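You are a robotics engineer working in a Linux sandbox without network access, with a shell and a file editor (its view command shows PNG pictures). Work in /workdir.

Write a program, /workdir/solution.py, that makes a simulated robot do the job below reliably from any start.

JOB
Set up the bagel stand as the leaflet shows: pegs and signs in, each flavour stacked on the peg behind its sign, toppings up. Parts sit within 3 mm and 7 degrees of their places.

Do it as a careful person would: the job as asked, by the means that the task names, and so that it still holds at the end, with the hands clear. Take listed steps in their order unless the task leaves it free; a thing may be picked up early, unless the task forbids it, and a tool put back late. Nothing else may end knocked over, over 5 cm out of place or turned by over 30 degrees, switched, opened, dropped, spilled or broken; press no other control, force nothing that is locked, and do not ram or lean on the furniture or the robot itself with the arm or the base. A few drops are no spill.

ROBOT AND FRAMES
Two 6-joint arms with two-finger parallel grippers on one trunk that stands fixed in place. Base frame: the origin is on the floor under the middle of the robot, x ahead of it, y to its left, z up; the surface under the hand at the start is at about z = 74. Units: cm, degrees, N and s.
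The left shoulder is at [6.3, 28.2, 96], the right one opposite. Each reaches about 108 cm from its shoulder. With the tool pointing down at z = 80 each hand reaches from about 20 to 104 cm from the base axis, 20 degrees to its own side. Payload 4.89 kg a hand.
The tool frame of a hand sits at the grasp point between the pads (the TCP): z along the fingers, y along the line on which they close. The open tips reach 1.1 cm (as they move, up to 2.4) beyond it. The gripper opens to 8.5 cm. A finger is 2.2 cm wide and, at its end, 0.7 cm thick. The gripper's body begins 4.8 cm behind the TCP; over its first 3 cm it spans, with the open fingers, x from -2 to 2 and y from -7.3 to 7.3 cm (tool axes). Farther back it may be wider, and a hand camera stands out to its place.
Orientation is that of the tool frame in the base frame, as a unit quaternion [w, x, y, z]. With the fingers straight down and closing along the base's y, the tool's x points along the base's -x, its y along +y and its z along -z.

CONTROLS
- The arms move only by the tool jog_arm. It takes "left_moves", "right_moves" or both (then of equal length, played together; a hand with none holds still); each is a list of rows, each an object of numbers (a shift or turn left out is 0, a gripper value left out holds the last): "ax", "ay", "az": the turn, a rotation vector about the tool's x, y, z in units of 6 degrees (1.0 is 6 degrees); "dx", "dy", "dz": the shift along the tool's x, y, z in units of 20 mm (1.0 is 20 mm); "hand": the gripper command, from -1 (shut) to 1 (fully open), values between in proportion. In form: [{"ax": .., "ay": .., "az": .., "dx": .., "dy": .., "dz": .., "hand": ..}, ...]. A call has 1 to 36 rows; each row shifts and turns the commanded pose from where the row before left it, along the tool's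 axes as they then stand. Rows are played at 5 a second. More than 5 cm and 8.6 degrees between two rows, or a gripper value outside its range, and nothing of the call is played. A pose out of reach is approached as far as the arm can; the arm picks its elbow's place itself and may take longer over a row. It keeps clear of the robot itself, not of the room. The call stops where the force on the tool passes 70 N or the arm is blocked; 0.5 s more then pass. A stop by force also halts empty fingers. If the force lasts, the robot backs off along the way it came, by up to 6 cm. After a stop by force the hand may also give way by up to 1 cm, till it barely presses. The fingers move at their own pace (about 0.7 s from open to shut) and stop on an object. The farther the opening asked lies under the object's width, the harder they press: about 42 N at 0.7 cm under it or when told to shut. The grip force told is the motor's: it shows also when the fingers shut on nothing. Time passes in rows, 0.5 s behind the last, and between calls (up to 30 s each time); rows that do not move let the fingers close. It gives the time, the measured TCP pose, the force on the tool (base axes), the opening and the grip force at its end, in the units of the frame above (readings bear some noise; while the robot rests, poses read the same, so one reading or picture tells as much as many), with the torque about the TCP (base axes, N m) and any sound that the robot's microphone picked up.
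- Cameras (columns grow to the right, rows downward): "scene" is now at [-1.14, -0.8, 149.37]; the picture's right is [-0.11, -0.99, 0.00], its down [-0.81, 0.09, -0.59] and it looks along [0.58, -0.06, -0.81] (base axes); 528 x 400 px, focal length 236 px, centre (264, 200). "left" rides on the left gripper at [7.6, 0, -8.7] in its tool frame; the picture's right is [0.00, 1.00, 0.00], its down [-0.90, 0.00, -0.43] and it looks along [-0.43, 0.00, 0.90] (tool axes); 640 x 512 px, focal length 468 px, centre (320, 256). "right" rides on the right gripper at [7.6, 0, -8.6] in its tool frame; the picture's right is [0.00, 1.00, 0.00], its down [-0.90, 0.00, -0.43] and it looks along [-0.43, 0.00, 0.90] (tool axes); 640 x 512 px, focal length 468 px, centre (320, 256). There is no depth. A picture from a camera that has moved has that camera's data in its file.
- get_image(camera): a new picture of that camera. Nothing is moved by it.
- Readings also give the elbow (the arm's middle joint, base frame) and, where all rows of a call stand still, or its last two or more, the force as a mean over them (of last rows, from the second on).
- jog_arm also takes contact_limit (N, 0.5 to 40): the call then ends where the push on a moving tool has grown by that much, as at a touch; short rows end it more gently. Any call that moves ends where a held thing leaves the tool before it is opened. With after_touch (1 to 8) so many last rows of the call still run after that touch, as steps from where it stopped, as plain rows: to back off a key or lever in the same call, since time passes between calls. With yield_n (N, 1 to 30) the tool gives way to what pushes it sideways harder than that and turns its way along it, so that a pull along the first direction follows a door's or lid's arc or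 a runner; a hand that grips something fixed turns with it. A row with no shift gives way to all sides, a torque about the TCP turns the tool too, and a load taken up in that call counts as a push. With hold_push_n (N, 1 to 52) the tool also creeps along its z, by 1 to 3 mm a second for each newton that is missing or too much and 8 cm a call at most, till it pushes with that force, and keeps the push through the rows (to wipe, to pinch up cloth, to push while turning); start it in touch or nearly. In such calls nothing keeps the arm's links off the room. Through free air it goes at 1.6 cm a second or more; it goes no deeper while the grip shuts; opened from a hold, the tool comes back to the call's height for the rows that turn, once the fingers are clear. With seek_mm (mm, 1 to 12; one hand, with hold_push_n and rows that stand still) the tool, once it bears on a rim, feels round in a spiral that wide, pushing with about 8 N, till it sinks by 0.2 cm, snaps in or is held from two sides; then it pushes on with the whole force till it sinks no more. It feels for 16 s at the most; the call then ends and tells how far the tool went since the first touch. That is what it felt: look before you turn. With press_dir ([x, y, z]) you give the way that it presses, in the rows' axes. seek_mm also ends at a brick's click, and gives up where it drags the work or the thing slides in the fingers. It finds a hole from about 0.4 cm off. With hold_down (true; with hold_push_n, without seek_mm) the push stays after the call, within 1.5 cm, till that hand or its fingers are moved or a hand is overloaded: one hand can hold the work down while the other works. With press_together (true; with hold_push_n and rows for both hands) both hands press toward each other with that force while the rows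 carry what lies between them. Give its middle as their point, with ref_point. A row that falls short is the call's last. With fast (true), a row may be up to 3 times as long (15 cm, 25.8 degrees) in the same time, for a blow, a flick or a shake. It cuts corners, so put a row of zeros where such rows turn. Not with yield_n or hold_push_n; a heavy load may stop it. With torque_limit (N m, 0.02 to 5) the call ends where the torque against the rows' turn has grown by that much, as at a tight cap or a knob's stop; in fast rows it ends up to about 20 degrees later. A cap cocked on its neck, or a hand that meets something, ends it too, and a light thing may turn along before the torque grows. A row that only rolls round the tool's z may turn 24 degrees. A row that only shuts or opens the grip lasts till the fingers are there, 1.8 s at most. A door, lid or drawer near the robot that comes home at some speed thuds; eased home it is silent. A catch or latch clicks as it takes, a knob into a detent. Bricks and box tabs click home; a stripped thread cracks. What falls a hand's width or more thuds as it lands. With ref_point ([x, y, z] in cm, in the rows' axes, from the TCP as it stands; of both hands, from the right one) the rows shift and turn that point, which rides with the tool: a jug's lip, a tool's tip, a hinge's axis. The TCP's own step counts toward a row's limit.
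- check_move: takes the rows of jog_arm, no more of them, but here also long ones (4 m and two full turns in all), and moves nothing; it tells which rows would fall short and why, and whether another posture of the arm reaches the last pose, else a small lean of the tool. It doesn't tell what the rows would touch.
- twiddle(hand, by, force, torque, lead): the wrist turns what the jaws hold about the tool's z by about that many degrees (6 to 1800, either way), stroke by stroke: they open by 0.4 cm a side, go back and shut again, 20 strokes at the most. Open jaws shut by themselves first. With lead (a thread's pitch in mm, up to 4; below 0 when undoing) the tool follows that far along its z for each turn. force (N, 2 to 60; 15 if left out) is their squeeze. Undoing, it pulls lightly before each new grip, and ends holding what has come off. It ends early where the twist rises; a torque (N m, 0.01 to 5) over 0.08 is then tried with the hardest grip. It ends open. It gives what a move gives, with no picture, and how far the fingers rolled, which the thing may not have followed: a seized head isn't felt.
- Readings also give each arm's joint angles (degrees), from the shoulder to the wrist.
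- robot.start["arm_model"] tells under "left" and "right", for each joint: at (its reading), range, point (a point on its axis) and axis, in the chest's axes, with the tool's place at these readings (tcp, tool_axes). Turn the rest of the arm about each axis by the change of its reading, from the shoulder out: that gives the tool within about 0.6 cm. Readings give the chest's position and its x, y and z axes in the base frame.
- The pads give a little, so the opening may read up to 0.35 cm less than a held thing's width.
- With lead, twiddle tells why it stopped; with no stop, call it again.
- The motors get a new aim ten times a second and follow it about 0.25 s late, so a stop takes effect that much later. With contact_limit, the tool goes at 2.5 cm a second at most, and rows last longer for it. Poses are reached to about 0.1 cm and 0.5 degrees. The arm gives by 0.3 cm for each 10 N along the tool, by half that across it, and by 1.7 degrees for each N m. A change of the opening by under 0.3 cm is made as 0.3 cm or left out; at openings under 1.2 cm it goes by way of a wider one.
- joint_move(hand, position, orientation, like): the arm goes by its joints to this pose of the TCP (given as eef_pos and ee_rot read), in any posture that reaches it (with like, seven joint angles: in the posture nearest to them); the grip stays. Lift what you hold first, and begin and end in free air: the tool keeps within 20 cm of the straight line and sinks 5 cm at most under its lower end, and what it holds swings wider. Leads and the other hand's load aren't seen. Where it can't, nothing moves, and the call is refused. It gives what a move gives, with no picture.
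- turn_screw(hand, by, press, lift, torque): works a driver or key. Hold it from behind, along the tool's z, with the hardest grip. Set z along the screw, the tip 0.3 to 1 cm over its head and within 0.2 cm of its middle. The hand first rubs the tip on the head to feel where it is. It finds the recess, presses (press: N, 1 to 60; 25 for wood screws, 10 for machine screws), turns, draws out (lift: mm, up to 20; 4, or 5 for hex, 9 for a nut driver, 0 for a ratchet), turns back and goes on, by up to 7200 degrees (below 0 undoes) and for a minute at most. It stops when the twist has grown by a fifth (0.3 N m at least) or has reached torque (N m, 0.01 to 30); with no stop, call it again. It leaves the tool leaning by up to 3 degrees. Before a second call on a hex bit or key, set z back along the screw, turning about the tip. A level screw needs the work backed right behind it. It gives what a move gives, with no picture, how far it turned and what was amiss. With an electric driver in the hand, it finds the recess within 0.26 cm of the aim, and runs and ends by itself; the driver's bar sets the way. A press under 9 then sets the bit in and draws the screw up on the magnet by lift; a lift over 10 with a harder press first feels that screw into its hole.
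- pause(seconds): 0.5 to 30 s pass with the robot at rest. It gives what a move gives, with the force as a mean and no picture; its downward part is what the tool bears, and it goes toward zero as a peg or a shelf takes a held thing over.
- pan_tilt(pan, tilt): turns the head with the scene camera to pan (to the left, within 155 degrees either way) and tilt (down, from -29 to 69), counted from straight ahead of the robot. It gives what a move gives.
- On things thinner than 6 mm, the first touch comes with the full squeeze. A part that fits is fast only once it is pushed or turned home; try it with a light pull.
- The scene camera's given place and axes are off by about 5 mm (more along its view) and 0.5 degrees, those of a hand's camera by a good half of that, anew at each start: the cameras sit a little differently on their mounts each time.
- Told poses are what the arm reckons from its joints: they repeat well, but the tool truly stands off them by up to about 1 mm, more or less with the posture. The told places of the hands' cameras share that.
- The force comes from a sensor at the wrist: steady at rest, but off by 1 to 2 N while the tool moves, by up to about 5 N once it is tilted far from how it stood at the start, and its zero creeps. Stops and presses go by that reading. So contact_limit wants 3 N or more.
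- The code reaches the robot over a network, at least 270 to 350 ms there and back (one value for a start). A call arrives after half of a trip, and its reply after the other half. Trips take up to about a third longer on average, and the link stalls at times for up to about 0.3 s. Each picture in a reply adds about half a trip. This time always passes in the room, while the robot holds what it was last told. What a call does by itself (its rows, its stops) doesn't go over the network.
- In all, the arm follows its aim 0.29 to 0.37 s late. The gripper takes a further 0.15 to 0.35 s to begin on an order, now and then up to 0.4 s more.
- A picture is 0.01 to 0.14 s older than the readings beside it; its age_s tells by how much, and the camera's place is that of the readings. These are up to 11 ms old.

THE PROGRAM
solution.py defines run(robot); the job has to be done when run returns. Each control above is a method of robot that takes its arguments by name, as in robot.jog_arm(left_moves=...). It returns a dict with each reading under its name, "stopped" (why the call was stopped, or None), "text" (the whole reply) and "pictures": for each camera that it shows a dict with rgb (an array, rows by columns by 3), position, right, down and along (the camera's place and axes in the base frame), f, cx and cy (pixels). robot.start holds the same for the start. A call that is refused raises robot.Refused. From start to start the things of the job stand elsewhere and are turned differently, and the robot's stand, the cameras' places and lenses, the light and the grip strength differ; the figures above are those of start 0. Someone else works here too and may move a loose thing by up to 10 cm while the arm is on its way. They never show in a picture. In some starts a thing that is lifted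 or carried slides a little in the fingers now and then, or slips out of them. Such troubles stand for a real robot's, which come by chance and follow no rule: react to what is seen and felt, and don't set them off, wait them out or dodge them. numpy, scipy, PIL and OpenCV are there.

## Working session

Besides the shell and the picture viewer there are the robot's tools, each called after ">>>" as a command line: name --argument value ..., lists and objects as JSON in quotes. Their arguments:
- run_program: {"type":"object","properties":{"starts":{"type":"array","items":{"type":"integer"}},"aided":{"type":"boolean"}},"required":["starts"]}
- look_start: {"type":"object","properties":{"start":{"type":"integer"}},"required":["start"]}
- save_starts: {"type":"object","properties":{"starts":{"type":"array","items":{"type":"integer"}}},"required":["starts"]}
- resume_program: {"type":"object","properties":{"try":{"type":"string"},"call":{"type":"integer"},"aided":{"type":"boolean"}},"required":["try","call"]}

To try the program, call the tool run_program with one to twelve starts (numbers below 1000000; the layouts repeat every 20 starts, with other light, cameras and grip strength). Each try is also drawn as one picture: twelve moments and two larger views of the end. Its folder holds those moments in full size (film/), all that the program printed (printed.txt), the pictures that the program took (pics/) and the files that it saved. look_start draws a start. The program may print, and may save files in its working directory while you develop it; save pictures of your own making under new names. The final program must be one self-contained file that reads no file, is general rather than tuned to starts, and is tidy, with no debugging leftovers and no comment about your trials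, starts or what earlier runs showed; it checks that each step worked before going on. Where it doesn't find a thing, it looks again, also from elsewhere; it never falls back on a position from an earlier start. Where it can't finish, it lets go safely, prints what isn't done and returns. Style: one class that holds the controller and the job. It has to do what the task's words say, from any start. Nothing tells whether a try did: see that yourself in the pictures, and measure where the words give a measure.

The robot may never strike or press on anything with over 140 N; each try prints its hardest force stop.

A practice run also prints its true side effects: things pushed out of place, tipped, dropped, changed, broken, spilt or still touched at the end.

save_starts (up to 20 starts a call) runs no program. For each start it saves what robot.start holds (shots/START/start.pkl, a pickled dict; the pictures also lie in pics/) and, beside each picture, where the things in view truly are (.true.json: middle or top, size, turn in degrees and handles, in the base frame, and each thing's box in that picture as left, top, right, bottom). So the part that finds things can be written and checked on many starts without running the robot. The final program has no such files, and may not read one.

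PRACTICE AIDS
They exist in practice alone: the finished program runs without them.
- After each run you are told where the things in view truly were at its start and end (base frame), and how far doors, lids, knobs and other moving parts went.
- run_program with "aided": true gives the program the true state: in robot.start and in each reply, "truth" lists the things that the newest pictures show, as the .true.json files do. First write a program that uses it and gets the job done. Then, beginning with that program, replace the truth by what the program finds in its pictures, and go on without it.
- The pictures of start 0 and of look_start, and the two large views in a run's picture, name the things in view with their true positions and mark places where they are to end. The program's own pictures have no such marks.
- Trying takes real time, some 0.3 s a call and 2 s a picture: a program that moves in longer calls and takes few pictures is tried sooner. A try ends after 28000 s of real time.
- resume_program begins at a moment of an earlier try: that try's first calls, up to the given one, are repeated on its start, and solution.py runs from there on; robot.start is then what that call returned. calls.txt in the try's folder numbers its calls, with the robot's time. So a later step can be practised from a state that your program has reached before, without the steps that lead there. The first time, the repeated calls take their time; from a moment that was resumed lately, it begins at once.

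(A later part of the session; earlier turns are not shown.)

```bash
cd /workdir; python3 dev/sum.py 033; sed -n 245,286p src/c_vision.py; sed -n 1,90p src/d_find.py
```

```text
== 033_start201 400 The bagel stand is set up. | 400 clock 806 cpu 19 calls 400 pics 114 attempts 16 drops 0
   min base-bas:0.41 hold-bag:0.44 hold-peg:1.00 hold-sig:0.80 oach-bag:0.81 oach-peg:0.75 oach-sig:0.93 seeks [] maxgrip 1.4
   base moved [0. 0. 0.] b00:8 b01:8 b02:12 b10:19 b11:12 b12:11 b13:6 b20:10 b21:14 p0:8 p1:4 p2:4 s0:3 s1:11 s2:11
== 033_start202 408 The bagel stand is set up. | 408 clock 801 cpu 20 calls 408 pics 115 attempts 16 drops 0
   min base-bas:0.36 hold-bag:0.58 hold-peg:0.98 hold-sig:0.88 oach-bag:0.75 oach-peg:0.71 oach-sig:0.85 seeks ['50'] maxgrip 1.7
   base moved [0. 0. 0.] b00:16 b01:6 b02:21 b10:7 b11:3 b12:10 b13:10 b20:9 b21:9 p0:4 p1:11 p2:18 s0:17 s1:12 s2:15
== 033_start206 467 The bagel stand is set up. | 467 clock 953 cpu 21 calls 467 pics 128 attempts 16 drops 0
   min base-bas:0.08 hold-bag:0.54 hold-peg:0.99 hold-sig:0.41 oach-bag:0.76 oach-peg:0.52 oach-sig:0.89 seeks ['446'] maxgrip 2.0
   base moved [0. 0. 0.] b00:8 b01:5 b02:14 b10:13 b11:1 b12:1 b13:1 b20:4 b21:10 p0:8 p1:13 p2:4 s0:11 s1:14/5 s2:18/4
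== 033_start207 430 The bagel stand is set up. | 430 clock 861 cpu 20 calls 430 pics 118 attempts 16 drops 0
   min base-bas:0.08 hold-bag:0.58 hold-peg:0.98 hold-sig:0.94 oach-bag:0.68 oach-peg:0.69 oach-sig:0.88 seeks [] maxgrip 1.8
   base moved [0. 0. 0.] b00:4 b01:6 b02:6 b10:8 b11:8 b12:6 b13:8 b20:12 b21:12 p0:6 p1:7 p2:5 s0:7 s1:11 s2:10
== 033_start209 111 flax bagel: the flax bagel did not come along | 118 the flax bagel slipped out | 478 The bagel stand is set up. | 478 clock 952 cpu 23 calls 478 pics 132 attempts 17 drops 0
   min base-bas:0.12 hold-bag:0.53 hold-peg:0.88 hold-sig:0.91 oach-bag:0.74 oach-peg:0.70 oach-sig:1.00 seeks ['50'] maxgrip 3.8
   base moved [0. 0. 0.] b00:21 b01:13 b02:8 b10:6 b11:7 b12:7 b13:7 b20:12 b21:12 p0:8 p1:15 p2:10 s0:14 s1:14 s2:5
== 033_start210 401 The bagel stand is set up. | 401 clock 804 cpu 20 calls 401 pics 114 attempts 16 drops 0
   min base-bas:0.16 hold-bag:0.48 hold-peg:1.00 hold-sig:0.89 oach-bag:0.76 oach-peg:0.73 oach-sig:0.97 seeks [] maxgrip 2.8
   base moved [0. 0. 0.] b00:17 b01:9 b02:17 b10:12 b11:3 b12:3 b13:15 b21:14 b22:10 p0:9 p1:3 p2:0 s0:7 s1:10 s2:8
== 033_start211 414 The bagel stand is set up. | 414 clock 809 cpu 19 calls 414 pics 116 attempts 16 drops 0
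   min base-bas:0.12 hold-bag:0.61 hold-peg:0.96 hold-sig:0.87 oach-bag:0.84 oach-peg:0.58 oach-sig:1.00 seeks [] maxgrip 2.0
   base moved [0. 0. 0.] b00:10 b01:10 b02:0 b10:14 b11:10 b12:10 b13:10 b20:20 b21:0 p0:10 p1:0 p2:10 s0:10 s1:0 s2:0
== 033_start213 456 The bagel stand is set up. | 456 clock 939 cpu 21 calls 456 pics 120 attempts 17 drops 0
   min base-bas:0.04 hold-bag:0.51 hold-peg:0.96 hold-sig:0.62 oach-bag:0.78 oach-peg:0.55 oach-sig:1.00 seeks ['49', '89'] maxgrip 5.3
   base moved [0.  0.1 0. ] b00:11 b01:10 b02:10 b10:3 b11:14 b12:8 b13:3 b20:11 b21:11 p0:11 p1:8 p2:4 s0:12 s1:10 s2:7
        for scale in np.geomspace(1.3, 0.2, 10):
            steps = self.random.normal(size=(len(positions), 36, 6)) * freedom * scale
            steps[:, 0] = 0
            turns = self.turn(steps[..., 3:].reshape(-1, 3)).reshape(len(positions), -1, 3, 3)
            tried = positions[:, None] + steps[..., :3], turns @ rotations[:, None]
            ratings = rate(tried, margin * (0.5 + 0.5 * scale))
            best = np.arange(len(positions)), ratings.argmax(1)
            positions, rotations, ratings = tried[0][best], tried[1][best], ratings[best]
        found = []
        for index in np.argsort(-ratings)[:12 if tumbled else 36]:
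            pose = positions[index], rotations[index]
            if ratings[index] > 0.25 and (tumbled or all(np.linalg.norm(pose[0] - p[0]) > 3 for _, p in found)):
                pose = self.fit(contour, pose, views, maps, freedom, margin)
                found.append((float(rate(pose, max(0.2, margin * 0.6))), pose))
        return sorted(found, key=lambda pair: -pair[0])

    def calibrate(self, hand, views, base):
        """Fits a hand camera's place on its mount, together with the base's pose, to views of the
        base's sockets and slots. The first arm fixes the base; the second is shifted to agree."""
        arm, state = self.arms[hand], np.zeros(10)
        prior = np.array([0.4, 0.4, 0.6, 0.4, 0.4, 0.4, 2.0, 2.0, 0.5, 4.0])
        maps = [self.unlikeness(view, 'base') for view in views]
        pose = base.pose
        for reach in (1.0, 0.8, 0.6, 0.4, 0.25, 0.15, 0.1, 0.1):
            slopes, misses, noise = [], [], []
            for view, distance in zip(views, maps):
                points, normals, miss, pixel = self.edges(self.marks, pose, view, distance, reach)
                swing = np.radians(np.cross(points - view.eye, normals))
                lever = np.radians(np.cross(points - pose[0], normals))
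                slopes.append(np.hstack([-normals @ view.axes, -swing @ view.axes, normals, lever[:, 2:]]))
                misses.append(miss)
                noise.append(np.full(len(miss), 0.5 * pixel + 0.15 * reach))
            state += self.solve(np.vstack(slopes), np.hstack(misses), np.hstack(noise), prior, state)
            arm.camera_shift, arm.camera_turn = state[:3].copy(), self.turn(state[3:6])
            pose = base.pose[0] + state[6:9], self.turn(state[9] * Z) @ base.pose[1]
            for view in views:
                self.mount(view)
        rating = self.rate(self.marks, pose, views, maps, 0.15)
        spots = pose[0] + np.mgrid[-11:12:2, -2.5:0.5, BASE_TOP:2].reshape(3, -1).T @ pose[1].T
        arm.white = np.nanmedian([self.sample(view, view.colours, spots) for view in views], (0, 1)) * [1, 1, 0]
        return rating, pose

    # ------------------------------------------------------------------ finding things

    def view(self, hand, target, distance, swing, lean):
        """Looks at a point from a distance, leaning from the vertical and swung round from the
        arm's own direction; from farther off, or more upright, where that is not free."""
        arm = self.arms[hand]
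        if arm.load is None:
            self.use(hand)
        balls = self.body(8.5, arm.load)
        sight = np.array([-0.17, 0, 0.98] if arm.load else [-0.43, 0, 0.9])
        for share, more in itertools.product((1.0, 0.6, 0.2), (0, 3, 6, 10)):
            rotation = self.tool(self.bearing(hand, target) + swing * max(share, 0.5), 25.5 - lean * share)
            position = target - rotation @ (np.array([7.6, 0, -8.7]) + (distance + more) * sight)
            poses = position[None], rotation[None]
            if (position[2] > 90 and self.clearance(hand, poses, balls, self.things)[0] > 2
                    and 24 < self.wrist(hand, poses)[1][0] < 80):
                self.travel(hand, (position, rotation), opening=None if arm.load else 8.5)
                break
        return self.look(hand)

    def overview(self, x, y, swing=0.0):
        """A picture from high above a place on the table."""
        target = np.array([x, y, TABLE + 1])
        hand = self.hand_for(target)
        return self.view(hand, target, 56, swing - self.bearing(hand, target), 15)

    def overviews(self):
        """Pictures of the whole table, one after the other, from ever more places."""
        for x, swing in ((56, 0), (68, -35), (42, 35)):
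            for y in (28, 0, -28):
                yield self.overview(x, y, swing)

    def in_front(self, thing, view):
        """The parts that may hide some of a thing."""
        parts = self.parts(thing) + [arm.load for arm in self.arms.values() if arm.load and arm.load is not thing]
        if thing.form not in HANDLING:
            return parts
        limit = np.linalg.norm(thing.pose[0] - view.eye) - 1
        parts = [part for part in parts if np.linalg.norm(part.pose[0] - view.eye) < limit
                 and np.linalg.norm((part.pose[0] - thing.pose[0])[:2]) > 1.5]
        return parts + (self.loose('rack') if thing.form == 'peg' and abs(thing.pose[1][2, 2]) < 0.9 else [])

    def bare(self, thing):
        """A thing's contour without what is sunk in a hole or covered by a stack."""
        contour = self.contours[thing.kind]
        if thing.form == 'bagel' and thing.support:
            return self.stacked
        if thing.form in ('peg', 'sign') and thing.pose[1][2, 2] ** 2 > 0.8:
            points = thing.pose[0] + contour[0] @ thing.pose[1].T
            free = np.all([self.distance(box, points) > 0.2 for box in self.things if box.form == 'box'], 0)
            return [column[free] for column in contour] if free.any() else contour
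        return contour

    def match(self, thing, views, freedom, frame=np.eye(3), contour=None, least=0.45):
        """Fits a thing to views, near the pose that it is thought to have. Gives rating and pose."""
        if contour is None:
            contour = self.bare(thing)
        maps = [self.unlikeness(view, thing.kind, self.in_front(thing, view)) for view in views]
        margin = 0.2 if thing.form in HANDLING or contour is self.marks else 0.5
        position, rotation = thing.pose

        def fitted(start):
            pose = self.fit(contour, (start, rotation), views, maps, np.array(freedom), frame=frame)
            return float(self.rate(contour, pose, views, maps, margin, least)), pose

        # A peg's long sides fit almost as well a little nearer or farther off: it gets one start only.
        first = fitted(position)
        if first[0] > 0.85 or thing.form == 'peg':
            return first
        places = position + self.random.normal(size=(150, 3)) * freedom[:3] @ frame.T
        second = fitted(places[self.rate(contour, (places, rotation), views, maps, 1.5 * margin, least).argmax()])
        return second if second[0] > first[0] + 0.15 else first

    def shown(self, part, view):
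        """Share of a part's silhouette that nothing keeps from being seen."""
        points, _, on = self.silhouette(self.contours[part.kind], part.pose, view.eye)
        distance = self.unlikeness(view, part.kind, self.in_front(part, view))
        return np.isfinite(self.sample(view, distance, points))[on].mean()

    def surface(self, part, view):
        """Colours on a grid over the side of a bagel or sign that faces the camera."""
        axis = 2 if part.form == 'bagel' else 1
        side = np.sign((view.eye - part.pose[0]) @ part.pose[1][:, axis])
        if part.form == 'bagel':
            radius, angle = np.mgrid[1.3:2.3:0.05, 0:2 * np.pi:0.025]
            points = radius * np.cos(angle), radius * np.sin(angle), side * np.sqrt(1 - (radius - 1.8) ** 2)
        else:
            z, x = np.mgrid[-1.9:1.95:0.05, -2.2:2.25:0.05]
            points = x, np.full(x.shape, 0.2 * side), z
        colours = np.float32(view.colours - self.arms[view.hand].white)
```

```bash
cd /workdir; grep -h "bagel occupant" runs/033_*/trace.txt | awk '{print}' | head -120 | cut -c1-170
```

```text
 113  235.0     match flax bagel occupant 0.93 moved [ 0.01 -0.01 -0.08] [-0.1 -0.7 -0. ] err [-0.1  -0.03 -0.08] tilt 0
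 133  276.8     match flax bagel occupant 0.87 moved [ 0.05  0.03 -0.02] [-0.1 -0.3  0. ] err [-0.06 -0.01 -0.02] tilt 0
 166  344.6     match flax bagel occupant 0.96 moved [-0.05 -0.09 -0.05] [-0.3  0.2  0. ] err [-0.04 -0.01 -0.05] tilt 0
 190  394.2     match sesame bagel occupant 0.85 moved [ 0.08 -0.1  -0.01] [ 0.2 -0.2  0. ] err [-0.1  -0.02 -0.01] tilt 0
 211  438.1     match sesame bagel occupant 0.95 moved [ 0.04 -0.03  0.02] [-0.1  0.5  0. ] err [-0.04  0.03  0.02] tilt 0
 245  504.4     match sesame bagel occupant 0.91 moved [-0.05 -0.01 -0.02] [-0.2 -0.2  0. ] err [-0.02  0.02 -0.02] tilt 0
 266  543.4     match sesame bagel occupant 0.94 moved [-0.02  0.03  0.08] [ 0.1 -0.2  0. ] err [-0.1  -0.02  0.08] tilt 0
 288  588.2     match beetroot bagel occupant 0.88 moved [-0.01 -0.06  0.02] [-0.5  0.3 -0. ] err [-0.04 -0.01  0.02] tilt 0
 308  625.8     match beetroot bagel occupant 0.94 moved [0.04 0.01 0.02] [-0.2 -0.1 -0. ] err [-0.08 -0.02  0.02] tilt 0
 337  683.2     match beetroot bagel occupant 0.98 moved [-0.   -0.03  0.03] [ 0.  -0.1  0. ] err [-0.14 -0.03  2.03] tilt 0
 399  800.4     match flax bagel occupant 0.84 moved [-0.03 -0.03  0.01] [0.1 0.4 0. ] err [-0.03  0.02  0.01] tilt 0
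 399  800.4     match sesame bagel occupant 0.99 moved [-0.    0.05  0.04] [ 0.   0.2 -0. ] err [-0.08  0.01  0.04] tilt 0
 399  800.4     match beetroot bagel occupant 0.91 moved [ 0.03 -0.02  0.03] [ 0.2 -0.1 -0. ] err [-0.13 -0.05  2.03] tilt 0
 128  263.0     match flax bagel occupant 0.92 moved [-0.11 -0.04 -0.12] [ 0.5 -0.1 -0. ] err [-0.07 -0.16 -0.12] tilt 0
 150  303.2     match flax bagel occupant 0.88 moved [-0.07 -0.01 -0.03] [ 0.2 -0.  -0. ] err [-0.16 -0.1  -0.03] tilt 0
 179  357.2     match flax bagel occupant 0.90 moved [ 0.04 -0.01 -0.04] [ 0.1 -0.3 -0. ] err [-0.15 -0.1  -0.04] tilt 0
 200  398.9     match sesame bagel occupant 0.84 moved [-0.01  0.06 -0.05] [-0.3  0.   0. ] err [-0.1  -0.07 -0.05] tilt 0
 222  442.6     match sesame bagel occupant 0.93 moved [ 0.01 -0.02  0.04] [-0.1  0.3 -0. ] err [-0.09 -0.06  0.04] tilt 0
 246  490.7     match sesame bagel occupant 0.78 moved [-0.08 -0.01  0.02] [0.7 0.1 0. ] err [-0.08 -0.03  0.02] tilt 0
 274  542.2     match sesame bagel occupant 0.94 moved [-0.17 -0.03  0.03] [ 0.1 -0.5 -0. ] err [-0.16 -0.06  0.03] tilt 0
 295  583.6     match beetroot bagel occupant 0.89 moved [-0.    0.07  0.03] [-0.6  0.  -0. ] err [-0.08 -0.    0.03] tilt 0
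 315  620.4     match beetroot bagel occupant 0.94 moved [-0.02  0.01  0.  ] [-0.4  0.   0. ] err [-0.12 -0.08  0.  ] tilt 0
 347  678.3     match beetroot bagel occupant 0.95 moved [-0.1  -0.1   0.02] [ 0.4  0.  -0. ] err [-0.18 -0.15  2.02] tilt 0
 407  796.7     match flax bagel occupant 0.96 moved [0.01 0.2  0.13] [ 0.3 -0.2  0. ] err [-0.23 -0.04  0.13] tilt 0
 407  796.7     match sesame bagel occupant 0.72 moved [-0.15 -0.06  0.01] [-0.1  0.2 -0. ] err [-0.19 -0.07  0.01] tilt 0
 407  796.7     match beetroot bagel occupant 0.86 moved [-0.11 -0.07  0.13] [-0.3  0.2 -0. ] err [-0.26 -0.15  2.13] tilt 0
 124  256.4     match flax bagel occupant 0.88 moved [-0.02 -0.02 -0.07] [ 0.1 -0.1 -0. ] err [-0.19  0.02 -0.07] tilt 0
 143  298.5     match flax bagel occupant 0.85 moved [-0.04  0.01  0.04] [-0.2 -0.2  0. ] err [-0.11  0.04  0.04] tilt 0
 167  349.1     match flax bagel occupant 0.97 moved [-0.14 -0.04 -0.01] [-0.1  0.4 -0. ] err [-0.18  0.08 -0.01] tilt 0
 196  410.7     match sesame bagel occupant 0.85 moved [ 0.02 -0.04 -0.05] [ 0.2 -0.1  0. ] err [-0.17  0.01 -0.05] tilt 0
 216  452.6     match sesame bagel occupant 0.95 moved [0.01 0.04 0.02] [-0.2  0.4 -0. ] err [-0.08 -0.    0.02] tilt 0
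 250  514.7     match sesame bagel occupant 0.90 moved [0.   0.04 0.02] [-0.6  0.1  0. ] err [-0.13  0.03  0.02] tilt 0
 272  553.1     match sesame bagel occupant 0.95 moved [-0.05  0.04  0.04] [-0.1 -0.1  0. ] err [-0.14  0.02  0.04] tilt 0
 292  594.5     match beetroot bagel occupant 0.91 moved [-0.02 -0.01 -0.01] [0.2 0.2 0. ] err [-0.12 -0.02 -0.01] tilt 0
 322  652.8     match beetroot bagel occupant 0.94 moved [-0.08  0.02 -0.  ] [-0.  -0.3 -0. ] err [-0.1  -0.02 -0.  ] tilt 0
 356  715.8     match beetroot bagel occupant 1.00 moved [-0.08  0.04  0.02] [-0.3  0.2 -0. ] err [-0.08 -0.    2.02] tilt 0
 459  926.4     match flax bagel occupant 0.95 moved [-0.84 -0.07  0.11] [-0.1  0.5 -0. ] err [-0.16  0.05  0.11] tilt 0
 466  947.9     match flax bagel occupant 0.97 moved [-0.07 -0.14  0.01] [ 0.1  0.4 -0. ] err [-0.17  0.01  0.01] tilt 0
 466  947.9     match sesame bagel occupant 0.96 moved [-0.09 -0.02  0.06] [ 0.4  0.1 -0. ] err [-0.17 -0.02  0.06] tilt 0
 466  947.9     match beetroot bagel occupant 0.92 moved [-0.16 -0.1   0.  ] [-0.3  0.1 -0. ] err [-0.1  -0.04  2.  ] tilt 0
 117  246.2     match flax bagel occupant 0.90 moved [ 0.09 -0.08  0.  ] [0.6 0.7 0. ] err [ 0.05 -0.07  0.  ] tilt 0
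 136  283.8     match flax bagel occupant 0.79 moved [ 0.02 -0.03  0.01] [0.3 0.2 0. ] err [ 0.01 -0.13  0.01] tilt 0
 168  345.0     match flax bagel occupant 0.84 moved [ 0.01 -0.06  0.03] [0.1 0.1 0. ] err [-0.04 -0.15  0.03] tilt 0
 203  414.5     match sesame bagel occupant 0.82 moved [-0.16 -0.08 -0.08] [ 0.2 -0.1  0. ] err [-0.11 -0.1  -0.08] tilt 0
 234  477.1     match sesame bagel occupant 0.86 moved [-0.03 -0.02 -0.01] [-0.1  0.1  0. ] err [ 0.02 -0.16 -0.01] tilt 0
 268  537.7     match sesame bagel occupant 0.87 moved [ 0.03 -0.01  0.04] [-0.2  0.1 -0. ] err [-0.04 -0.05  0.04] tilt 0
 301  599.8     match sesame bagel occupant 0.90 moved [ 0.06 -0.1   0.03] [-0.5  0.3  0. ] err [ 0.05 -0.13  0.03] tilt 0
 322  644.8     match beetroot bagel occupant 0.90 moved [-0.16 -0.03  0.01] [ 0.3 -0.1 -0. ] err [-0.07 -0.09  0.01] tilt 0
 343  690.0     match beetroot bagel occupant 0.94 moved [-0.14 -0.01  0.  ] [-0.1 -0.5  0. ] err [-0.03 -0.1   0.  ] tilt 0
 365  731.8     match beetroot bagel occupant 1.00 moved [0.05 0.05 0.04] [-0.2  0.2 -0. ] err [ 0.17 -0.03  2.04] tilt 0
 429  855.9     match flax bagel occupant 0.78 moved [ 0.06 -0.02  0.09] [-0.   0.1  0. ] err [-0.07 -0.17  0.09] tilt 0
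 429  855.9     match sesame bagel occupant 0.95 moved [ 0.06 -0.12  0.01] [-0.3 -0.1 -0. ] err [-0.01 -0.17  0.01] tilt 0
 429  855.9     match beetroot bagel occupant 0.86 moved [0.07 0.02 0.02] [-0.1 -0.2  0. ] err [ 0.06 -0.03  2.02] tilt 0
 185  387.7     match flax bagel occupant 0.93 moved [ 0.09  0.1  -0.05] [ 0.1 -0.1  0. ] err [ 0.03  0.1  -0.05] tilt 0
 207  429.2     match flax bagel occupant 0.89 moved [0.02 0.09 0.02] [-0.2 -0.2  0. ] err [0.07 0.07 0.02] tilt 0
 242  493.8     match flax bagel occupant 0.95 moved [-0.01  0.05 -0.03] [ 0.2 -0.   0. ] err [ 0.02  0.12 -0.03] tilt 0
 275  558.0     match sesame bagel occupant 0.87 moved [-0.03  0.02  0.04] [-0.1 -0.1  0. ] err [-0.01  0.05  0.04] tilt 0
 296  601.5     match sesame bagel occupant 0.93 moved [ 0.04 -0.    0.04] [ 0.1  0.1 -0. ] err [0.05 0.1  0.04] tilt 0
 330  667.2     match sesame bagel occupant 0.86 moved [0.06 0.04 0.02] [-0.5 -0.3 -0. ] err [0.08 0.15 0.02] tilt 0
 350  707.1     match sesame bagel occupant 0.90 moved [-0.04  0.08  0.05] [0.4 0.4 0. ] err [0.1  0.09 0.05] tilt 0
 372  750.2     match beetroot bagel occupant 0.89 moved [ 0.01 -0.01  0.05] [-0.3 -0.3 -0. ] err [0.02 0.16 0.05] tilt 0
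 392  789.7     match beetroot bagel occupant 0.95 moved [ 0.   -0.03  0.04] [-0.3 -0.6  0. ] err [0.01 0.16 0.04] tilt 0
 414  830.2     match beetroot bagel occupant 0.98 moved [0.01 0.01 0.09] [-0.1 -0.3 -0. ] err [0.06 0.14 2.09] tilt 0
 477  947.6     match flax bagel occupant 0.95 moved [-0.03  0.06  0.01] [-0.1  0.2  0. ] err [0.04 0.17 0.01] tilt 0
 477  947.6     match sesame bagel occupant 0.98 moved [-0.11  0.07  0.02] [-0.4  0.3 -0. ] err [0.07 0.1  0.02] tilt 0
 477  947.6     match beetroot bagel occupant 0.92 moved [ 0.   -0.03  0.09] [-0.2 -0.1 -0. ] err [0.09 0.13 2.09] tilt 0
 121  252.2     match flax bagel occupant 0.91 moved [-0.07 -0.13 -0.08] [-0.2 -0.7 -0. ] err [ 0.02 -0.04 -0.08] tilt 0
 147  300.6     match flax bagel occupant 0.86 moved [ 0.   -0.02 -0.05] [ 0.1 -0.1  0. ] err [ 0.11 -0.13 -0.05] tilt 0
 168  344.5     match flax bagel occupant 0.94 moved [-0.05 -0.17 -0.01] [0.2 0.3 0. ] err [-0.03 -0.05 -0.01] tilt 0
 188  384.8     match sesame bagel occupant 0.84 moved [ 0.08 -0.07  0.  ] [-0.  -0.6 -0. ] err [-0.03 -0.04  0.  ] tilt 0
 213  435.6     match sesame bagel occupant 0.93 moved [ 0.03 -0.02  0.04] [-0.2  0.1 -0. ] err [ 0.07 -0.03  0.04] tilt 0
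 233  472.6     match sesame bagel occupant 0.91 moved [ 0.05 -0.02  0.04] [-0.2 -0.   0. ] err [ 0.06 -0.02  0.04] tilt 0
 263  532.9     match sesame bagel occupant 0.98 moved [-0.08 -0.12  0.06] [ 0.3 -0.   0. ] err [-0.03 -0.01  0.06] tilt 0
 286  581.2     match beetroot bagel occupant 0.88 moved [ 0.03 -0.01  0.04] [-0. -0. -0.] err [-8.28 19.14  2.24] tilt 0
 307  619.6     match beetroot bagel occupant 0.94 moved [-0.06  0.02  0.03] [-0.2  0.1 -0. ] err [ 0.04 -0.03  0.03] tilt 0
 340  683.5     match beetroot bagel occupant 0.97 moved [-0.06 -0.02  0.05] [ 0.3  0.3 -0. ] err [0.06 0.02 0.05] tilt 0
 400  797.9     match flax bagel occupant 0.97 moved [-0.06 -0.17  0.07] [-0.  -0.1  0. ] err [-0.06 -0.12  0.07] tilt 0
 400  797.9     match sesame bagel occupant 0.99 moved [-0.08 -0.15  0.03] [-0.2 -0.3  0. ] err [-0.05 -0.04  0.03] tilt 0
 400  797.9     match beetroot bagel occupant 0.92 moved [-0.02 -0.01 -0.01] [-0.  -0.5 -0. ] err [ 0.02  0.06 -0.01] tilt 0
 119  248.7     match flax bagel occupant 0.90 moved [ 0.15 -0.06 -0.03] [0.4 0.1 0. ] err [ 0.16  0.01 -0.03] tilt 0
 140  292.5     match flax bagel occupant 0.87 moved [ 0.08 -0.16  0.01] [0.1 0.1 0. ] err [0.19 0.02 0.01] tilt 0
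 161  334.8     match flax bagel occupant 0.93 moved [-0.04 -0.13 -0.04] [ 0.2  0.7 -0. ] err [ 0.13 -0.04 -0.04] tilt 0
 195  399.1     match sesame bagel occupant 0.89 moved [ 0.01  0.02 -0.1 ] [ 0.  -0.3 -0. ] err [ 0.02 -0.03 -0.1 ] tilt 0
 216  438.6     match sesame bagel occupant 0.92 moved [ 0.   -0.03  0.02] [-0.  -0.1 -0. ] err [ 0.14 -0.08  0.02] tilt 0
 248  496.1     match sesame bagel occupant 0.92 moved [-0.    0.01  0.02] [ 0.2 -0.2  0. ] err [ 0.15 -0.05  0.02] tilt 0
 278  550.8     match sesame bagel occupant 0.95 moved [-0.11 -0.04 -0.01] [-0.   0.1  0. ] err [ 0.16  0.   -0.01] tilt 0
 301  599.2     match beetroot bagel occupant 0.87 moved [0.08 0.05 0.04] [-0.1 -0.1 -0. ] err [0.08 0.01 0.04] tilt 0
 324  639.8     match beetroot bagel occupant 0.94 moved [ 0.01 -0.08 -0.04] [-0.   0.6  0. ] err [ 0.17 -0.07 -0.04] tilt 0
 347  680.9     match beetroot bagel occupant 0.95 moved [-0.   -0.04 -0.02] [ 0.4 -0.4  0. ] err [ 0.18 -0.02  1.98] tilt 0
 413  803.6     match flax bagel occupant 0.80 moved [-0.   -0.07  0.15] [0.3 0.1 0. ] err [0.15 0.   0.15] tilt 0
 413  803.6     match sesame bagel occupant 1.00 moved [-0.05 -0.04  0.06] [ 0.1 -0.3  0. ] err [ 0.2  -0.01  0.06] tilt 0
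 413  803.6     match beetroot bagel occupant 0.90 moved [ 0.01 -0.04  0.02] [-0.2 -0.7  0. ] err [ 0.16 -0.06  2.02] tilt 0
 120  272.5     match flax bagel occupant 0.93 moved [ 0.    0.12 -0.12] [ 0.2 -0.2  0. ] err [ 0.05  0.11 -0.12] tilt 0
 148  329.2     match flax bagel occupant 0.93 moved [-0.01  0.09 -0.05] [ 0.5  0.1 -0. ] err [ 0.06 -0.01 -0.05] tilt 0
 183  398.6     match flax bagel occupant 0.96 moved [ 0.03  0.1  -0.02] [ 0.1  0.  -0. ] err [ 0.02 -0.03 -0.02] tilt 0
 218  470.9     match sesame bagel occupant 0.84 moved [-0.17  0.01  0.06] [ 0.5 -0.7  0. ] err [-0.05 -0.03  0.06] tilt 0
 259  552.1     match sesame bagel occupant 0.95 moved [-0.01  0.07  0.09] [ 0.4 -1.   0. ] err [ 0.02 -0.07  0.09] tilt 0
 293  619.2     match sesame bagel occupant 0.91 moved [ 0.01  0.08 -0.01] [ 0.2 -0.1  0. ] err [ 0.01  0.01 -0.01] tilt 0
 326  683.4     match sesame bagel occupant 0.97 moved [-0.07  0.08 -0.01] [-0.3  0.1  0. ] err [ 0.04  0.01 -0.01] tilt 0
 349  728.9     match beetroot bagel occupant 0.88 moved [0.   0.03 0.05] [ 0.3 -0.8  0. ] err [-0.   -0.07  0.05] tilt 0
 369  771.8     match beetroot bagel occupant 0.94 moved [-0.01  0.08 -0.03] [0.3 0.2 0. ] err [-0.01 -0.02 -0.03] tilt 0
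 393  820.0     match beetroot bagel occupant 0.99 moved [0.   0.04 0.02] [-0.3 -0.1  0. ] err [ 0.01 -0.08  2.02] tilt 0
 455  932.8     match flax bagel occupant 0.93 moved [0.07 0.12 0.  ] [-0.2 -0.2  0. ] err [0.06 0.01 0.  ] tilt 0
 455  932.8     match sesame bagel occupant 0.96 moved [-0.05  0.13  0.01] [-0.2 -0.3 -0. ] err [0.05 0.06 0.01] tilt 0
 455  932.8     match beetroot bagel occupant 0.92 moved [0.01 0.04 0.05] [ 0.1 -0.2 -0. ] err [ 0.03 -0.09  2.05] tilt 0
```

```bash
cd /workdir; cat dev/tr.sh; W=190 dev/tr.sh 033_start206 356 467 | head -220
```

```text
#!/bin/bash
# tr.sh run from to [grep -v pattern]
awk -v a=$2 -v b=$3 '$1>=a && $1<=b {$2="";print}' /workdir/runs/$1/trace.txt | grep -v "${4:-zzzz}" | sed -e 's/stopped in row/STOP/; s/the force on the tool changed.*/touch/; s/; the commanded pose.*//; s/, .press_dir.*]}//; s/<attempt<fill//' | cut -c1-${W:-170}
356  look 93 right view<front_views<verify
356  match base check_base 1.00 moved [-0. -0. -0.] [ 0. 0. -0.1] err [-0.1 -0.09 -0. ] tilt 0
356  match beetroot bagel occupant 1.00 moved [-0.08 0.04 0.02] [-0.3 0.2 -0. ] err [-0.08 -0. 2.02] tilt 0
356  ATTEMPT flax sign [-8.8 -4.4 2. ]
357  plan right 3.27 seat [ 66.21 -10.22 78.93 -0. 0. 0. 11.1 ] [ 56.78 -8.68 79.33 -0. 0. 0. 185.93]
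358  jog r 18 [ 66.28 -10.16 88.21] w 6.72 0.0 F [-0.6 0.6 0.2]
359  look 94 right approach
359  match flax sign approach 1.00 moved [-0.05 0.01 -0. ] [ 0. -0. -0.1] err [-0.04 0.09 0. ] tilt 0
360  jog r 3 [ 66.15 -10.14 82.31] w 6.72 0.1 F [-0.3 0.2 0.4]
361  look 95 right approach
361  match flax sign approach 0.95 moved [-0.04 0.01 -0. ] [ 0. -0. -0.] err [-0.08 0.1 -0. ] tilt 0
362  jog r 7 [ 66. -10.17 78.99] w 6.72 0.1 F [-0.4 0.4 0.7] {'contact_limit': 5}
363  look 96 right approach
363  match flax sign approach 0.89 moved [ 0.01 -0.03 -0. ] [ 0. -0. -0.] err [-0.07 0.07 -0. ] tilt 0
364  jog r 5 [ 66.01 -10.17 79.03] w 5.6 18.8 F [-0.4 0.8 1.3]
365  jog r 4 [ 66.07 -10.18 81.62] w 5.6 18.6 F [ 0.1 0.1 -0.5]
366  jog r 30 [56.92 -8.71 81.88] w 5.6 18.4 F [0. 0.1 0.1]
367  look 97 right insert
367  match base check_base 0.96 moved [ 0.06 0.06 -0. ] [0. 0. 0.] err [-0.04 -0.02 -0. ] tilt 0
367  match flax sign check_hold 0.99 moved [-0.02 0.01 0.22] [ 0. 0.1 -0. ] err [0.08 0.07 0.18] tilt 1
368  jog r 1 [56.96 -8.57 81.71] w 5.6 18.5 F [-0.1 0.2 0. ]
369  jog r 9 [57.02 -8.6 79.39] w 5.6 18.5 F [ 1.6 -1. 7.3] {'contact_limit': 10}
370  jog r 5 [57.01 -8.6 79.39] w 6.72 0.0 F [0. 0.5 0.3]
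371  jog r 2 [56.98 -8.62 81.17] w 6.72 0.1 F [-0.2 0.3 -0.3]
372  jog r 2 [56.98 -8.63 87.24] w 6.72 0.1 F [ 0.1 -0.1 -0.7]
373  look 98 right verify
374  jog r 36 [59.47 -3.89 90.09] w 8.53 0.1 F [0. 0.2 0.3]
375  jog r 8 [60.03 -2.71 90.77] w 8.53 0.1 F [-0.1 0.1 0.3]
376  look 99 right view<front_views<verify
376  match base check_base 0.72 moved [-0.01 0.01 0. ] [-0. -0. -0.2] err [-0.05 -0.01 -0. ] tilt 0
376  match flax sign occupant 1.00 moved [-0.05 -0.03 -0.05] [ 0.3 0.2 -0.3] err [-0.14 0.05 -0.05] tilt 0
376  ATTEMPT sesame sign [ 0. -4.4 2. ]
377  plan right 3.26 seat [62.84 7.54 78.93 -0. 0. 0. 11.22] [ 55.92 0.14 79.33 -0. 0. 0. 185.79]
378  jog r 21 [62.83 7.59 88.21] w 6.72 0.0 F [-0.2 0. 0.3]
379  look 100 right approach
379  match sesame sign approach 1.00 moved [-0.1 -0.05 0. ] [ 0. 0. -0.1] err [-0.16 0.09 0. ] tilt 0
380  jog r 3 [62.74 7.53 82.26] w 6.72 0.0 F [-0.2 0. 0.9]
381  look 101 right approach
381  match sesame sign approach 1.00 moved [ 0. -0.01 0. ] [ 0. 0. -0.2] err [-0.16 0.08 0. ] tilt 0
382  jog r 7 [62.75 7.52 78.97] w 6.72 0.0 F [-0.3 0.5 0.5] {'contact_limit': 5}
383  look 102 right approach
383  match sesame sign approach 0.99 moved [-0.04 -0.02 -0. ] [ 0. -0. 0.] err [-0.2 0.07 0. ] tilt 0
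384  jog r 5 [62.75 7.53 79. ] w 5.6 18.2 F [0. 0.7 0.5]
385  jog r 4 [62.74 7.53 81.54] w 5.6 17.9 F [-0.4 0.6 -0.7]
386  jog r 30 [55.79 0.11 81.91] w 5.6 18.2 F [0. 0.6 0.7]
387  look 103 right insert
387  match base check_base 0.96 moved [-0.04 0.02 0. ] [ 0. -0. 0.] err [-0.09 0.01 -0. ] tilt 0
387  match sesame sign check_hold 1.00 moved [-0.03 0.01 0.21] [ 0. 0.1 -0. ] err [0.03 0.11 0.22] tilt 0
388  jog r 1 [55.81 0.12 81.71] w 5.6 18.8 F [-0.2 0.4 0.6]
389  jog r 9 [55.88 0.14 80.93] w 5.6 18.1 F [-0.3 0.4 0.3] {'contact_limit': 10} STOP 6 (right hand): touch
390  jog r 1 [55.85 0.13 81.72] w 5.6 18.6 F [-0.6 0.5 -0.4]
391  look 104 right insert
391  match base check_base 0.96 moved [ 0.02 0.01 -0. ] [0. 0. 0.] err [-0.07 0.01 -0. ] tilt 0
391  match sesame sign check_hold 0.45 moved [-0. 0.01 -0.06] [-0. 0. -0.] err [0.08 0.14 0.08] tilt 2
392  jog r 1 [55.64 0.12 81.71] w 5.6 18.3 F [-0.2 0.8 -0.4]
393  jog r 9 [55.65 0.1 80.87] w 5.6 18.4 F [0. 0.8 0.4] {'contact_limit': 10} STOP 6 (right hand): touch
394  jog r 1 [55.67 0.14 81.78] w 5.6 18.6 F [-0.4 0.4 -0.5]
395  jog r 1 [55.86 0.12 81.76] w 5.6 18.6 F [-0.3 0.4 0. ]
396  look 105 right insert
396  match base check_base 0.97 moved [-0. 0.01 0. ] [0. 0. 0.] err [-0.07 0.03 -0. ] tilt 0
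396  match sesame sign check_hold 0.65 moved [-0.04 0.02 0.53] [-0. 0. -0.] err [0.05 0.07 0.55] tilt 4
397  jog r 1 [56.09 0.14 81.22] w 5.6 18.2 F [-0.3 0.5 0.2]
398  jog r 9 [56.2 0.15 79.25] w 5.6 18.7 F [-0.3 0.4 1. ] {'contact_limit': 10} STOP 9 (right hand): touch
399  jog r 5 [56.06 0.15 79.24] w 6.72 0.1 F [-0.2 0.6 0.7]
400  jog r 2 [56.1 0.13 81.26] w 6.72 0.0 F [-0.2 0.4 -0.3]
401  jog r 2 [56.15 0.21 87.25] w 6.72 0.1 F [ 0. 0.6 -0.4]
402  look 106 right verify
403  jog r 36 [57.83 5.38 90.34] w 8.53 0.0 F [0. 0.4 0.3]
404  jog r 7 [58.19 6.44 90.93] w 8.53 0.0 F [0.4 0.3 0.4]
405  look 107 right view<front_views<verify
405  match base check_base 0.58 moved [-0.02 -0.04 0. ] [-0. -0. -0.] err [-0.09 -0.02 -0. ] tilt 0
405  match base check_base 0.94 moved [-0.08 -0.04 0. ] [ 0. -0. 0.1] err [-0.16 -0.01 -0. ] tilt 0
405  match sesame sign occupant 0.93 moved [ 0.15 -0.06 -0.2 ] [ 0.2 1.7 -0.2] err [-0.05 0.01 -0.2 ] tilt 5
405  ATTEMPT beetroot sign [ 8.8 -4.4 2. ]
406  plan right 3.14 seat [64.48 -1.39 78.93 -0. 0. 0. 10.94] [ 55. 8.93 79.33 -0. 0. 0. 185.88]
407  jog r 20 [64.47 -1.36 88.25] w 6.72 0.0 F [-0.5 0.9 -0.2]
408  look 108 right approach
408  match beetroot sign approach 1.00 moved [-0.03 0.05 -0. ] [ 0. -0. -0.1] err [-0.15 0.06 -0. ] tilt 0
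409  jog r 3 [64.42 -1.32 82.31] w 6.72 0.1 F [-0.4 0.8 0.7]
410  look 109 right approach
410  match beetroot sign approach 1.00 moved [-0.02 -0.03 -0. ] [ 0. -0. -0.] err [-0.17 0.03 -0. ] tilt 0
411  jog r 7 [64.52 -1.35 78.96] w 6.72 0.1 F [-0.4 0.8 0.8] {'contact_limit': 5}
412  look 110 right approach
412  match beetroot sign approach 0.99 moved [-0.04 -0. -0. ] [ 0. -0. -0.1] err [-0.21 0.02 -0. ] tilt 0
413  jog r 5 [64.52 -1.35 78.99] w 5.6 18.5 F [-0.4 0.4 0.7]
414  jog r 4 [64.5 -1.36 81.63] w 5.6 18.8 F [-0.2 0.6 -0.8]
415  jog r 30 [54.86 8.89 81.87] w 5.6 18.7 F [-0.6 0.2 0.5]
416  look 111 right insert
416  match base check_base 0.16 moved [-0.01 -0.03 -0. ] [-0. 0. -0.] err [-0.08 -0. -0. ] tilt 0
416  match base check_base 0.45 moved [-0.25 -0.02 -0. ] [-0. 0. 0.] err [-0.33 0. -0. ] tilt 0
417  jog r 16 [ 51.48 3.01 110.63] w 5.6 18.2 F [0. 0.9 0.3]
418  look 112 right view<refind_base<insert
418  detect base [112] 0.87 [51.5 -0.3 75.3] 0.65 [90.3 2.7 75.3] 0.64 [84.3 -5.4 75.3]
418  match base find_base 0.31 moved [-1.44 -2.19 -0. ] [-0. 0. -0.1] err [-1.57 -2.16 0. ] tilt 0
418  match base find_base 0.39 moved [-0.03 -0.01 -0. ] [-0. 0. 0.] err [-0.17 0.02 0. ] tilt 0
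419  jog r 19 [54.81 8.93 81.9 ] w 5.6 18.9 F [-0.5 0.6 0.4]
420  look 113 right insert
420  match beetroot sign check_hold 0.82 moved [-0.04 0.01 -0.23] [ 0. 0. -0.] err [0.09 0.15 0.17] tilt 1
421  jog r 1 [54.84 8.92 82.11] w 5.6 18.7 F [ 0. 0.7 -0.2]
422  jog r 9 [54.83 8.93 81.41] w 5.6 18.5 F [0. 0.6 0.7] {'contact_limit': 10} STOP 6 (right hand): touch
423  jog r 1 [54.88 8.94 82.09] w 5.6 18.5 F [-0.4 0.9 0. ]
424  look 114 right insert
424  match base check_base 0.12 moved [ 0. -0.02 -0. ] [-0. 0. -0.] err [-0.14 0. -0. ] tilt 0
424  match base check_base 0.48 moved [-0.32 0.01 0. ] [ 0. -0. 0.] err [-0.46 0.04 0. ] tilt 0
425  jog r 16 [ 51.42 2.97 110.61] w 5.6 18.7 F [0. 0.9 0.1]
426  look 115 right view<refind_base<insert
426  detect base [115] 0.87 [51.4 -0.3 75.3] 0.65 [90.3 2.8 75.3] 0.56 [84.3 -5.5 75.3]
426  match base find_base 0.31 moved [-1.45 -2.03 -0. ] [-0. 0. 0.] err [-1.6 -2. 0. ] tilt 0
426  match base find_base 0.39 moved [-0.03 -0.02 -0. ] [-0. 0. 0.] err [-0.18 0.01 0. ] tilt 0
427  jog r 19 [54.85 8.83 82.15] w 5.6 18.8 F [-0.3 1. 0.5]
428  look 116 right insert
428  match beetroot sign check_hold 0.46 moved [-0. 0.01 0.02] [-0. 0. -0.] err [0.15 0.06 0.14] tilt 2
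429  jog r 1 [54.66 8.96 82.06] w 5.6 18.9 F [0.1 0.6 0.7]
430  jog r 9 [54.69 8.97 81.32] w 5.6 19.2 F [-0.3 0.8 0.5] {'contact_limit': 10} STOP 6 (right hand): touch
431  jog r 1 [54.71 8.94 82.1 ] w 5.6 18.8 F [ 0.2 0.8 -0.4]
432  jog r 1 [54.81 8.85 82.17] w 5.6 18.4 F [-0.4 1. 0. ]
433  look 117 right insert
433  match base check_base 0.44 moved [ 0.03 -0.02 -0. ] [-0. 0. -0.] err [-0.12 0.01 -0. ] tilt 0
433  match base check_base 0.32 moved [-0.05 -0.07 0. ] [-0. -0. 0.] err [-0.2 -0.04 0. ] tilt 0
434  jog r 16 [ 51.34 3.11 110.62] w 5.6 18.8 F [ 0. 0.9 -0.4]
435  look 118 right view<refind_base<insert
435  detect base [118] 0.87 [51.5 -0.3 75.3] 0.65 [90.3 2.7 75.3] 0.64 [84.3 -5.5 75.3]
435  match base find_base 0.39 moved [-0.03 -0.01 -0. ] [-0. 0. 0.] err [-0.17 0. 0. ] tilt 0
435  match base find_base 0.28 moved [-1.57 -0.97 -0. ] [-0. 0. -0.] err [-1.71 -0.96 0. ] tilt 0
436  jog r 19 [54.78 8.88 82.09] w 5.6 18.3 F [-0.1 0.8 0.6]
437  look 119 right insert
437  match beetroot sign check_hold 0.41 moved [-0. 0. 0.08] [-0. -0. -0.] err [0.18 0.12 0.16] tilt 4
438  jog r 1 [55.08 8.92 82.04] w 5.6 18.5 F [-0.3 0.9 0.8]
439  jog r 9 [55.15 8.93 81.23] w 5.6 18.8 F [0. 1. 0.9] {'contact_limit': 10} STOP 6 (right hand): touch
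440  jog r 1 [55.04 8.91 82.01] w 5.6 18.4 F [ 0. 0.4 -0.3]
441  jog r 1 [54.84 8.92 82.01] w 5.6 18.3 F [-0.3 0.5 0. ]
442  look 120 right insert
442  match base check_base 0.20 moved [ 0.03 -0.02 -0. ] [-0. 0. -0.] err [-0.12 -0. -0. ] tilt 0
442  match base check_base 0.60 moved [-0.35 0.08 0. ] [ 0. -0. 0.] err [-0.5 0.1 0. ] tilt 0
442  match beetroot sign check_hold 1.00 moved [-0.58 -0.1 -0.34] [-0.7 6.2 0. ] err [-0.35 0.05 -0.26] tilt 6
443  jog r 1 [55.08 8.92 82.48] w 5.6 18.2 F [ 0.1 0.6 -0.1]
444  jog r 1 [55.21 8.91 82.39] w 5.6 18.7 F [-0.2 0.3 0. ]
445  jog r 9 [55.19 9. 81.19] w 5.6 18.7 F [-0.1 0.5 0.9] {'contact_limit': 10} STOP 7 (right hand): touch
446  jog r 3 [55.12 8.86 79.5 ] w 5.6 18.3 F [-0.3 0.3 1.3] {'hold_push_n': 8, 'seek_mm': 4 STOP 3 (right hand): it sank and bears again, or is held from two sides
447  jog r 5 [55.12 8.87 79.5 ] w 6.72 0.0 F [-0.1 0.5 0.6]
448  jog r 3 [54.9 8.86 81.49] w 6.72 0.0 F [ 0.1 0.8 -0.2]
449  jog r 2 [54.25 8.73 87.5 ] w 6.72 0.1 F [-0.2 0.4 -0.4]
450  look 121 right verify
451  jog r 36 [56.03 14.39 90.34] w 8.53 0.1 F [ 0.7 0.4 -0.1]
452  jog r 6 [56.36 15.4 90.91] w 8.53 0.1 F [0.2 0.1 0. ]
453  look 122 right view<front_views<verify
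453  match base check_base 0.39 moved [ 0.6 -0.16 0. ] [ 0. -0. 0.1] err [ 0.46 -0.15 0. ] tilt 0
453  match base check_base 1.00 moved [ 0.01 -0.11 0. ] [0. 0. 0.1] err [-0.14 -0.09 0. ] tilt 0
453  match beetroot sign occupant 0.81 moved [ 0.2 -0.05 -0.17] [ 0.3 1.8 -0.1] err [-0.06 0.07 -0.17] tilt 4
454  jog r 36 [61.48 -5.31 98.98] w 8.53 0.1 F [-0.3 1.3 0.4]
455  jog r 1 [61.61 -5.94 99.2 ] w 8.53 0.0 F [-0.3 1.2 0.1]
456  look 123 right view<front_views<review
456  match base check_base 0.00 moved [0. 0. 0.] [0. 0. 0.] err [-0.14 0.02 0. ] tilt 0
456  match base check_base 0.64 moved [-0.09 -0.09 0. ] [ 0. -0. -0.] err [-0.23 -0.07 0. ] tilt 0
457  jog r 36 [55.49 9.81 99.2 ] w 8.53 0.0 F [0.3 0.3 0.6]
458  jog r 2 [55.12 10.72 99.23] w 8.53 0.0 F [0.6 0.3 0.2]
459  look 124 right view<front_views<review
459  match base check_base 0.73 moved [ 0.82 -0.04 -0. ] [ 0. 0. -0.] err [ 0.68 -0.02 0. ] tilt 0
459  match flax bagel occupant 0.95 moved [-0.84 -0.07 0.11] [-0.1 0.5 -0. ] err [-0.16 0.05 0.11] tilt 0
460  jog r 36 [ 56.98 -11.18 95.44] w 8.53 0.0 F [-0.3 1.1 1. ]
461  jog r 2 [ 57.03 -12.55 95.23] w 8.53 0.0 F [0.2 1.2 0.6]
462  look 125 right view<front_views<verify
462  match base check_base 0.00 moved [0. 0. 0.] [0. 0. 0.] err [ 0.68 -0.02 0. ] tilt 0
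462  match base check_base 0.40 moved [-0.02 0.07 0. ] [-0. 0. 0.] err [0.66 0.04 0. ] tilt 0
463  jog r 12 [ 52.48 -9.01 108.16] w 8.53 0.1 F [ 0.4 0.5 -0.5]
464  look 126 right view<refind_base<front_views
464  detect base [126] 0.87 [51.5 -0.3 75.3] 0.70 [63.5 27.1 75.3] 0.66 [58.3 36. 75.3]
464  match base find_base 0.41 moved [-0.02 0.04 -0. ] [-0. 0. -0.1] err [-0.1 0.05 -0. ] tilt 0
464  match base find_base 0.42 moved [-1.58 -0.63 -0. ] [-0. 0. -0.] err [-1.66 -0.62 -0. ] tilt 0
465  jog r 31 [54.28 -3.27 95.25] w 8.53 0.1 F [0.1 0.2 0.7]
466  look 127 right view<front_views<verify
466  match base check_base 0.00 moved [0. 0. 0.] [0. 0. 0.] err [-0.08 0. -0. ] tilt 0
466  match base check_base 1.00 moved [ 0.06 0.02 -0. ] [ 0. -0. 0.1] err [-0.02 0.02 -0. ] tilt 0
466  match flax bagel occupant 0.97 moved [-0.07 -0.14 0.01] [ 0.1 0.4 -0. ] err [-0.17 0.01 0.01] tilt 0
466  match sesame bagel occupant 0.96 moved [-0.09 -0.02 0.06] [ 0.4 0.1 -0. ] err [-0.17 -0.02 0.06] tilt 0
466  match beetroot bagel occupant 0.92 moved [-0.16 -0.1 0. ] [-0.3 0.1 -0. ] err [-0.1 -0.04 2. ] tilt 0
466  match flax sign occupant 0.96 moved [-0.04 -0.07 0.01] [ 0.2 -0. 0.1] err [-0.17 0.02 0.01] tilt 0
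466  match sesame sign occupant 0.96 moved [ 0.14 -0.04 -0.08] [-0.2 1.8 0.2] err [-0.06 0. -0.08] tilt 5
466  match beetroot sign occupant 0.69 moved [ 0.14 0. -0.16] [0. 1.4 0.2] err [-0.04 0.1 -0.16] tilt 4
467  jog r 19 [ 42.13 -50.02 106.13] w 8.53 0.1 F [0.1 0.9 0.3]
467  PRINT The bagel stand is set up.
467  PRINT clock 953 cpu 21 calls 467 pics 128 attempts 16 drops 0
```

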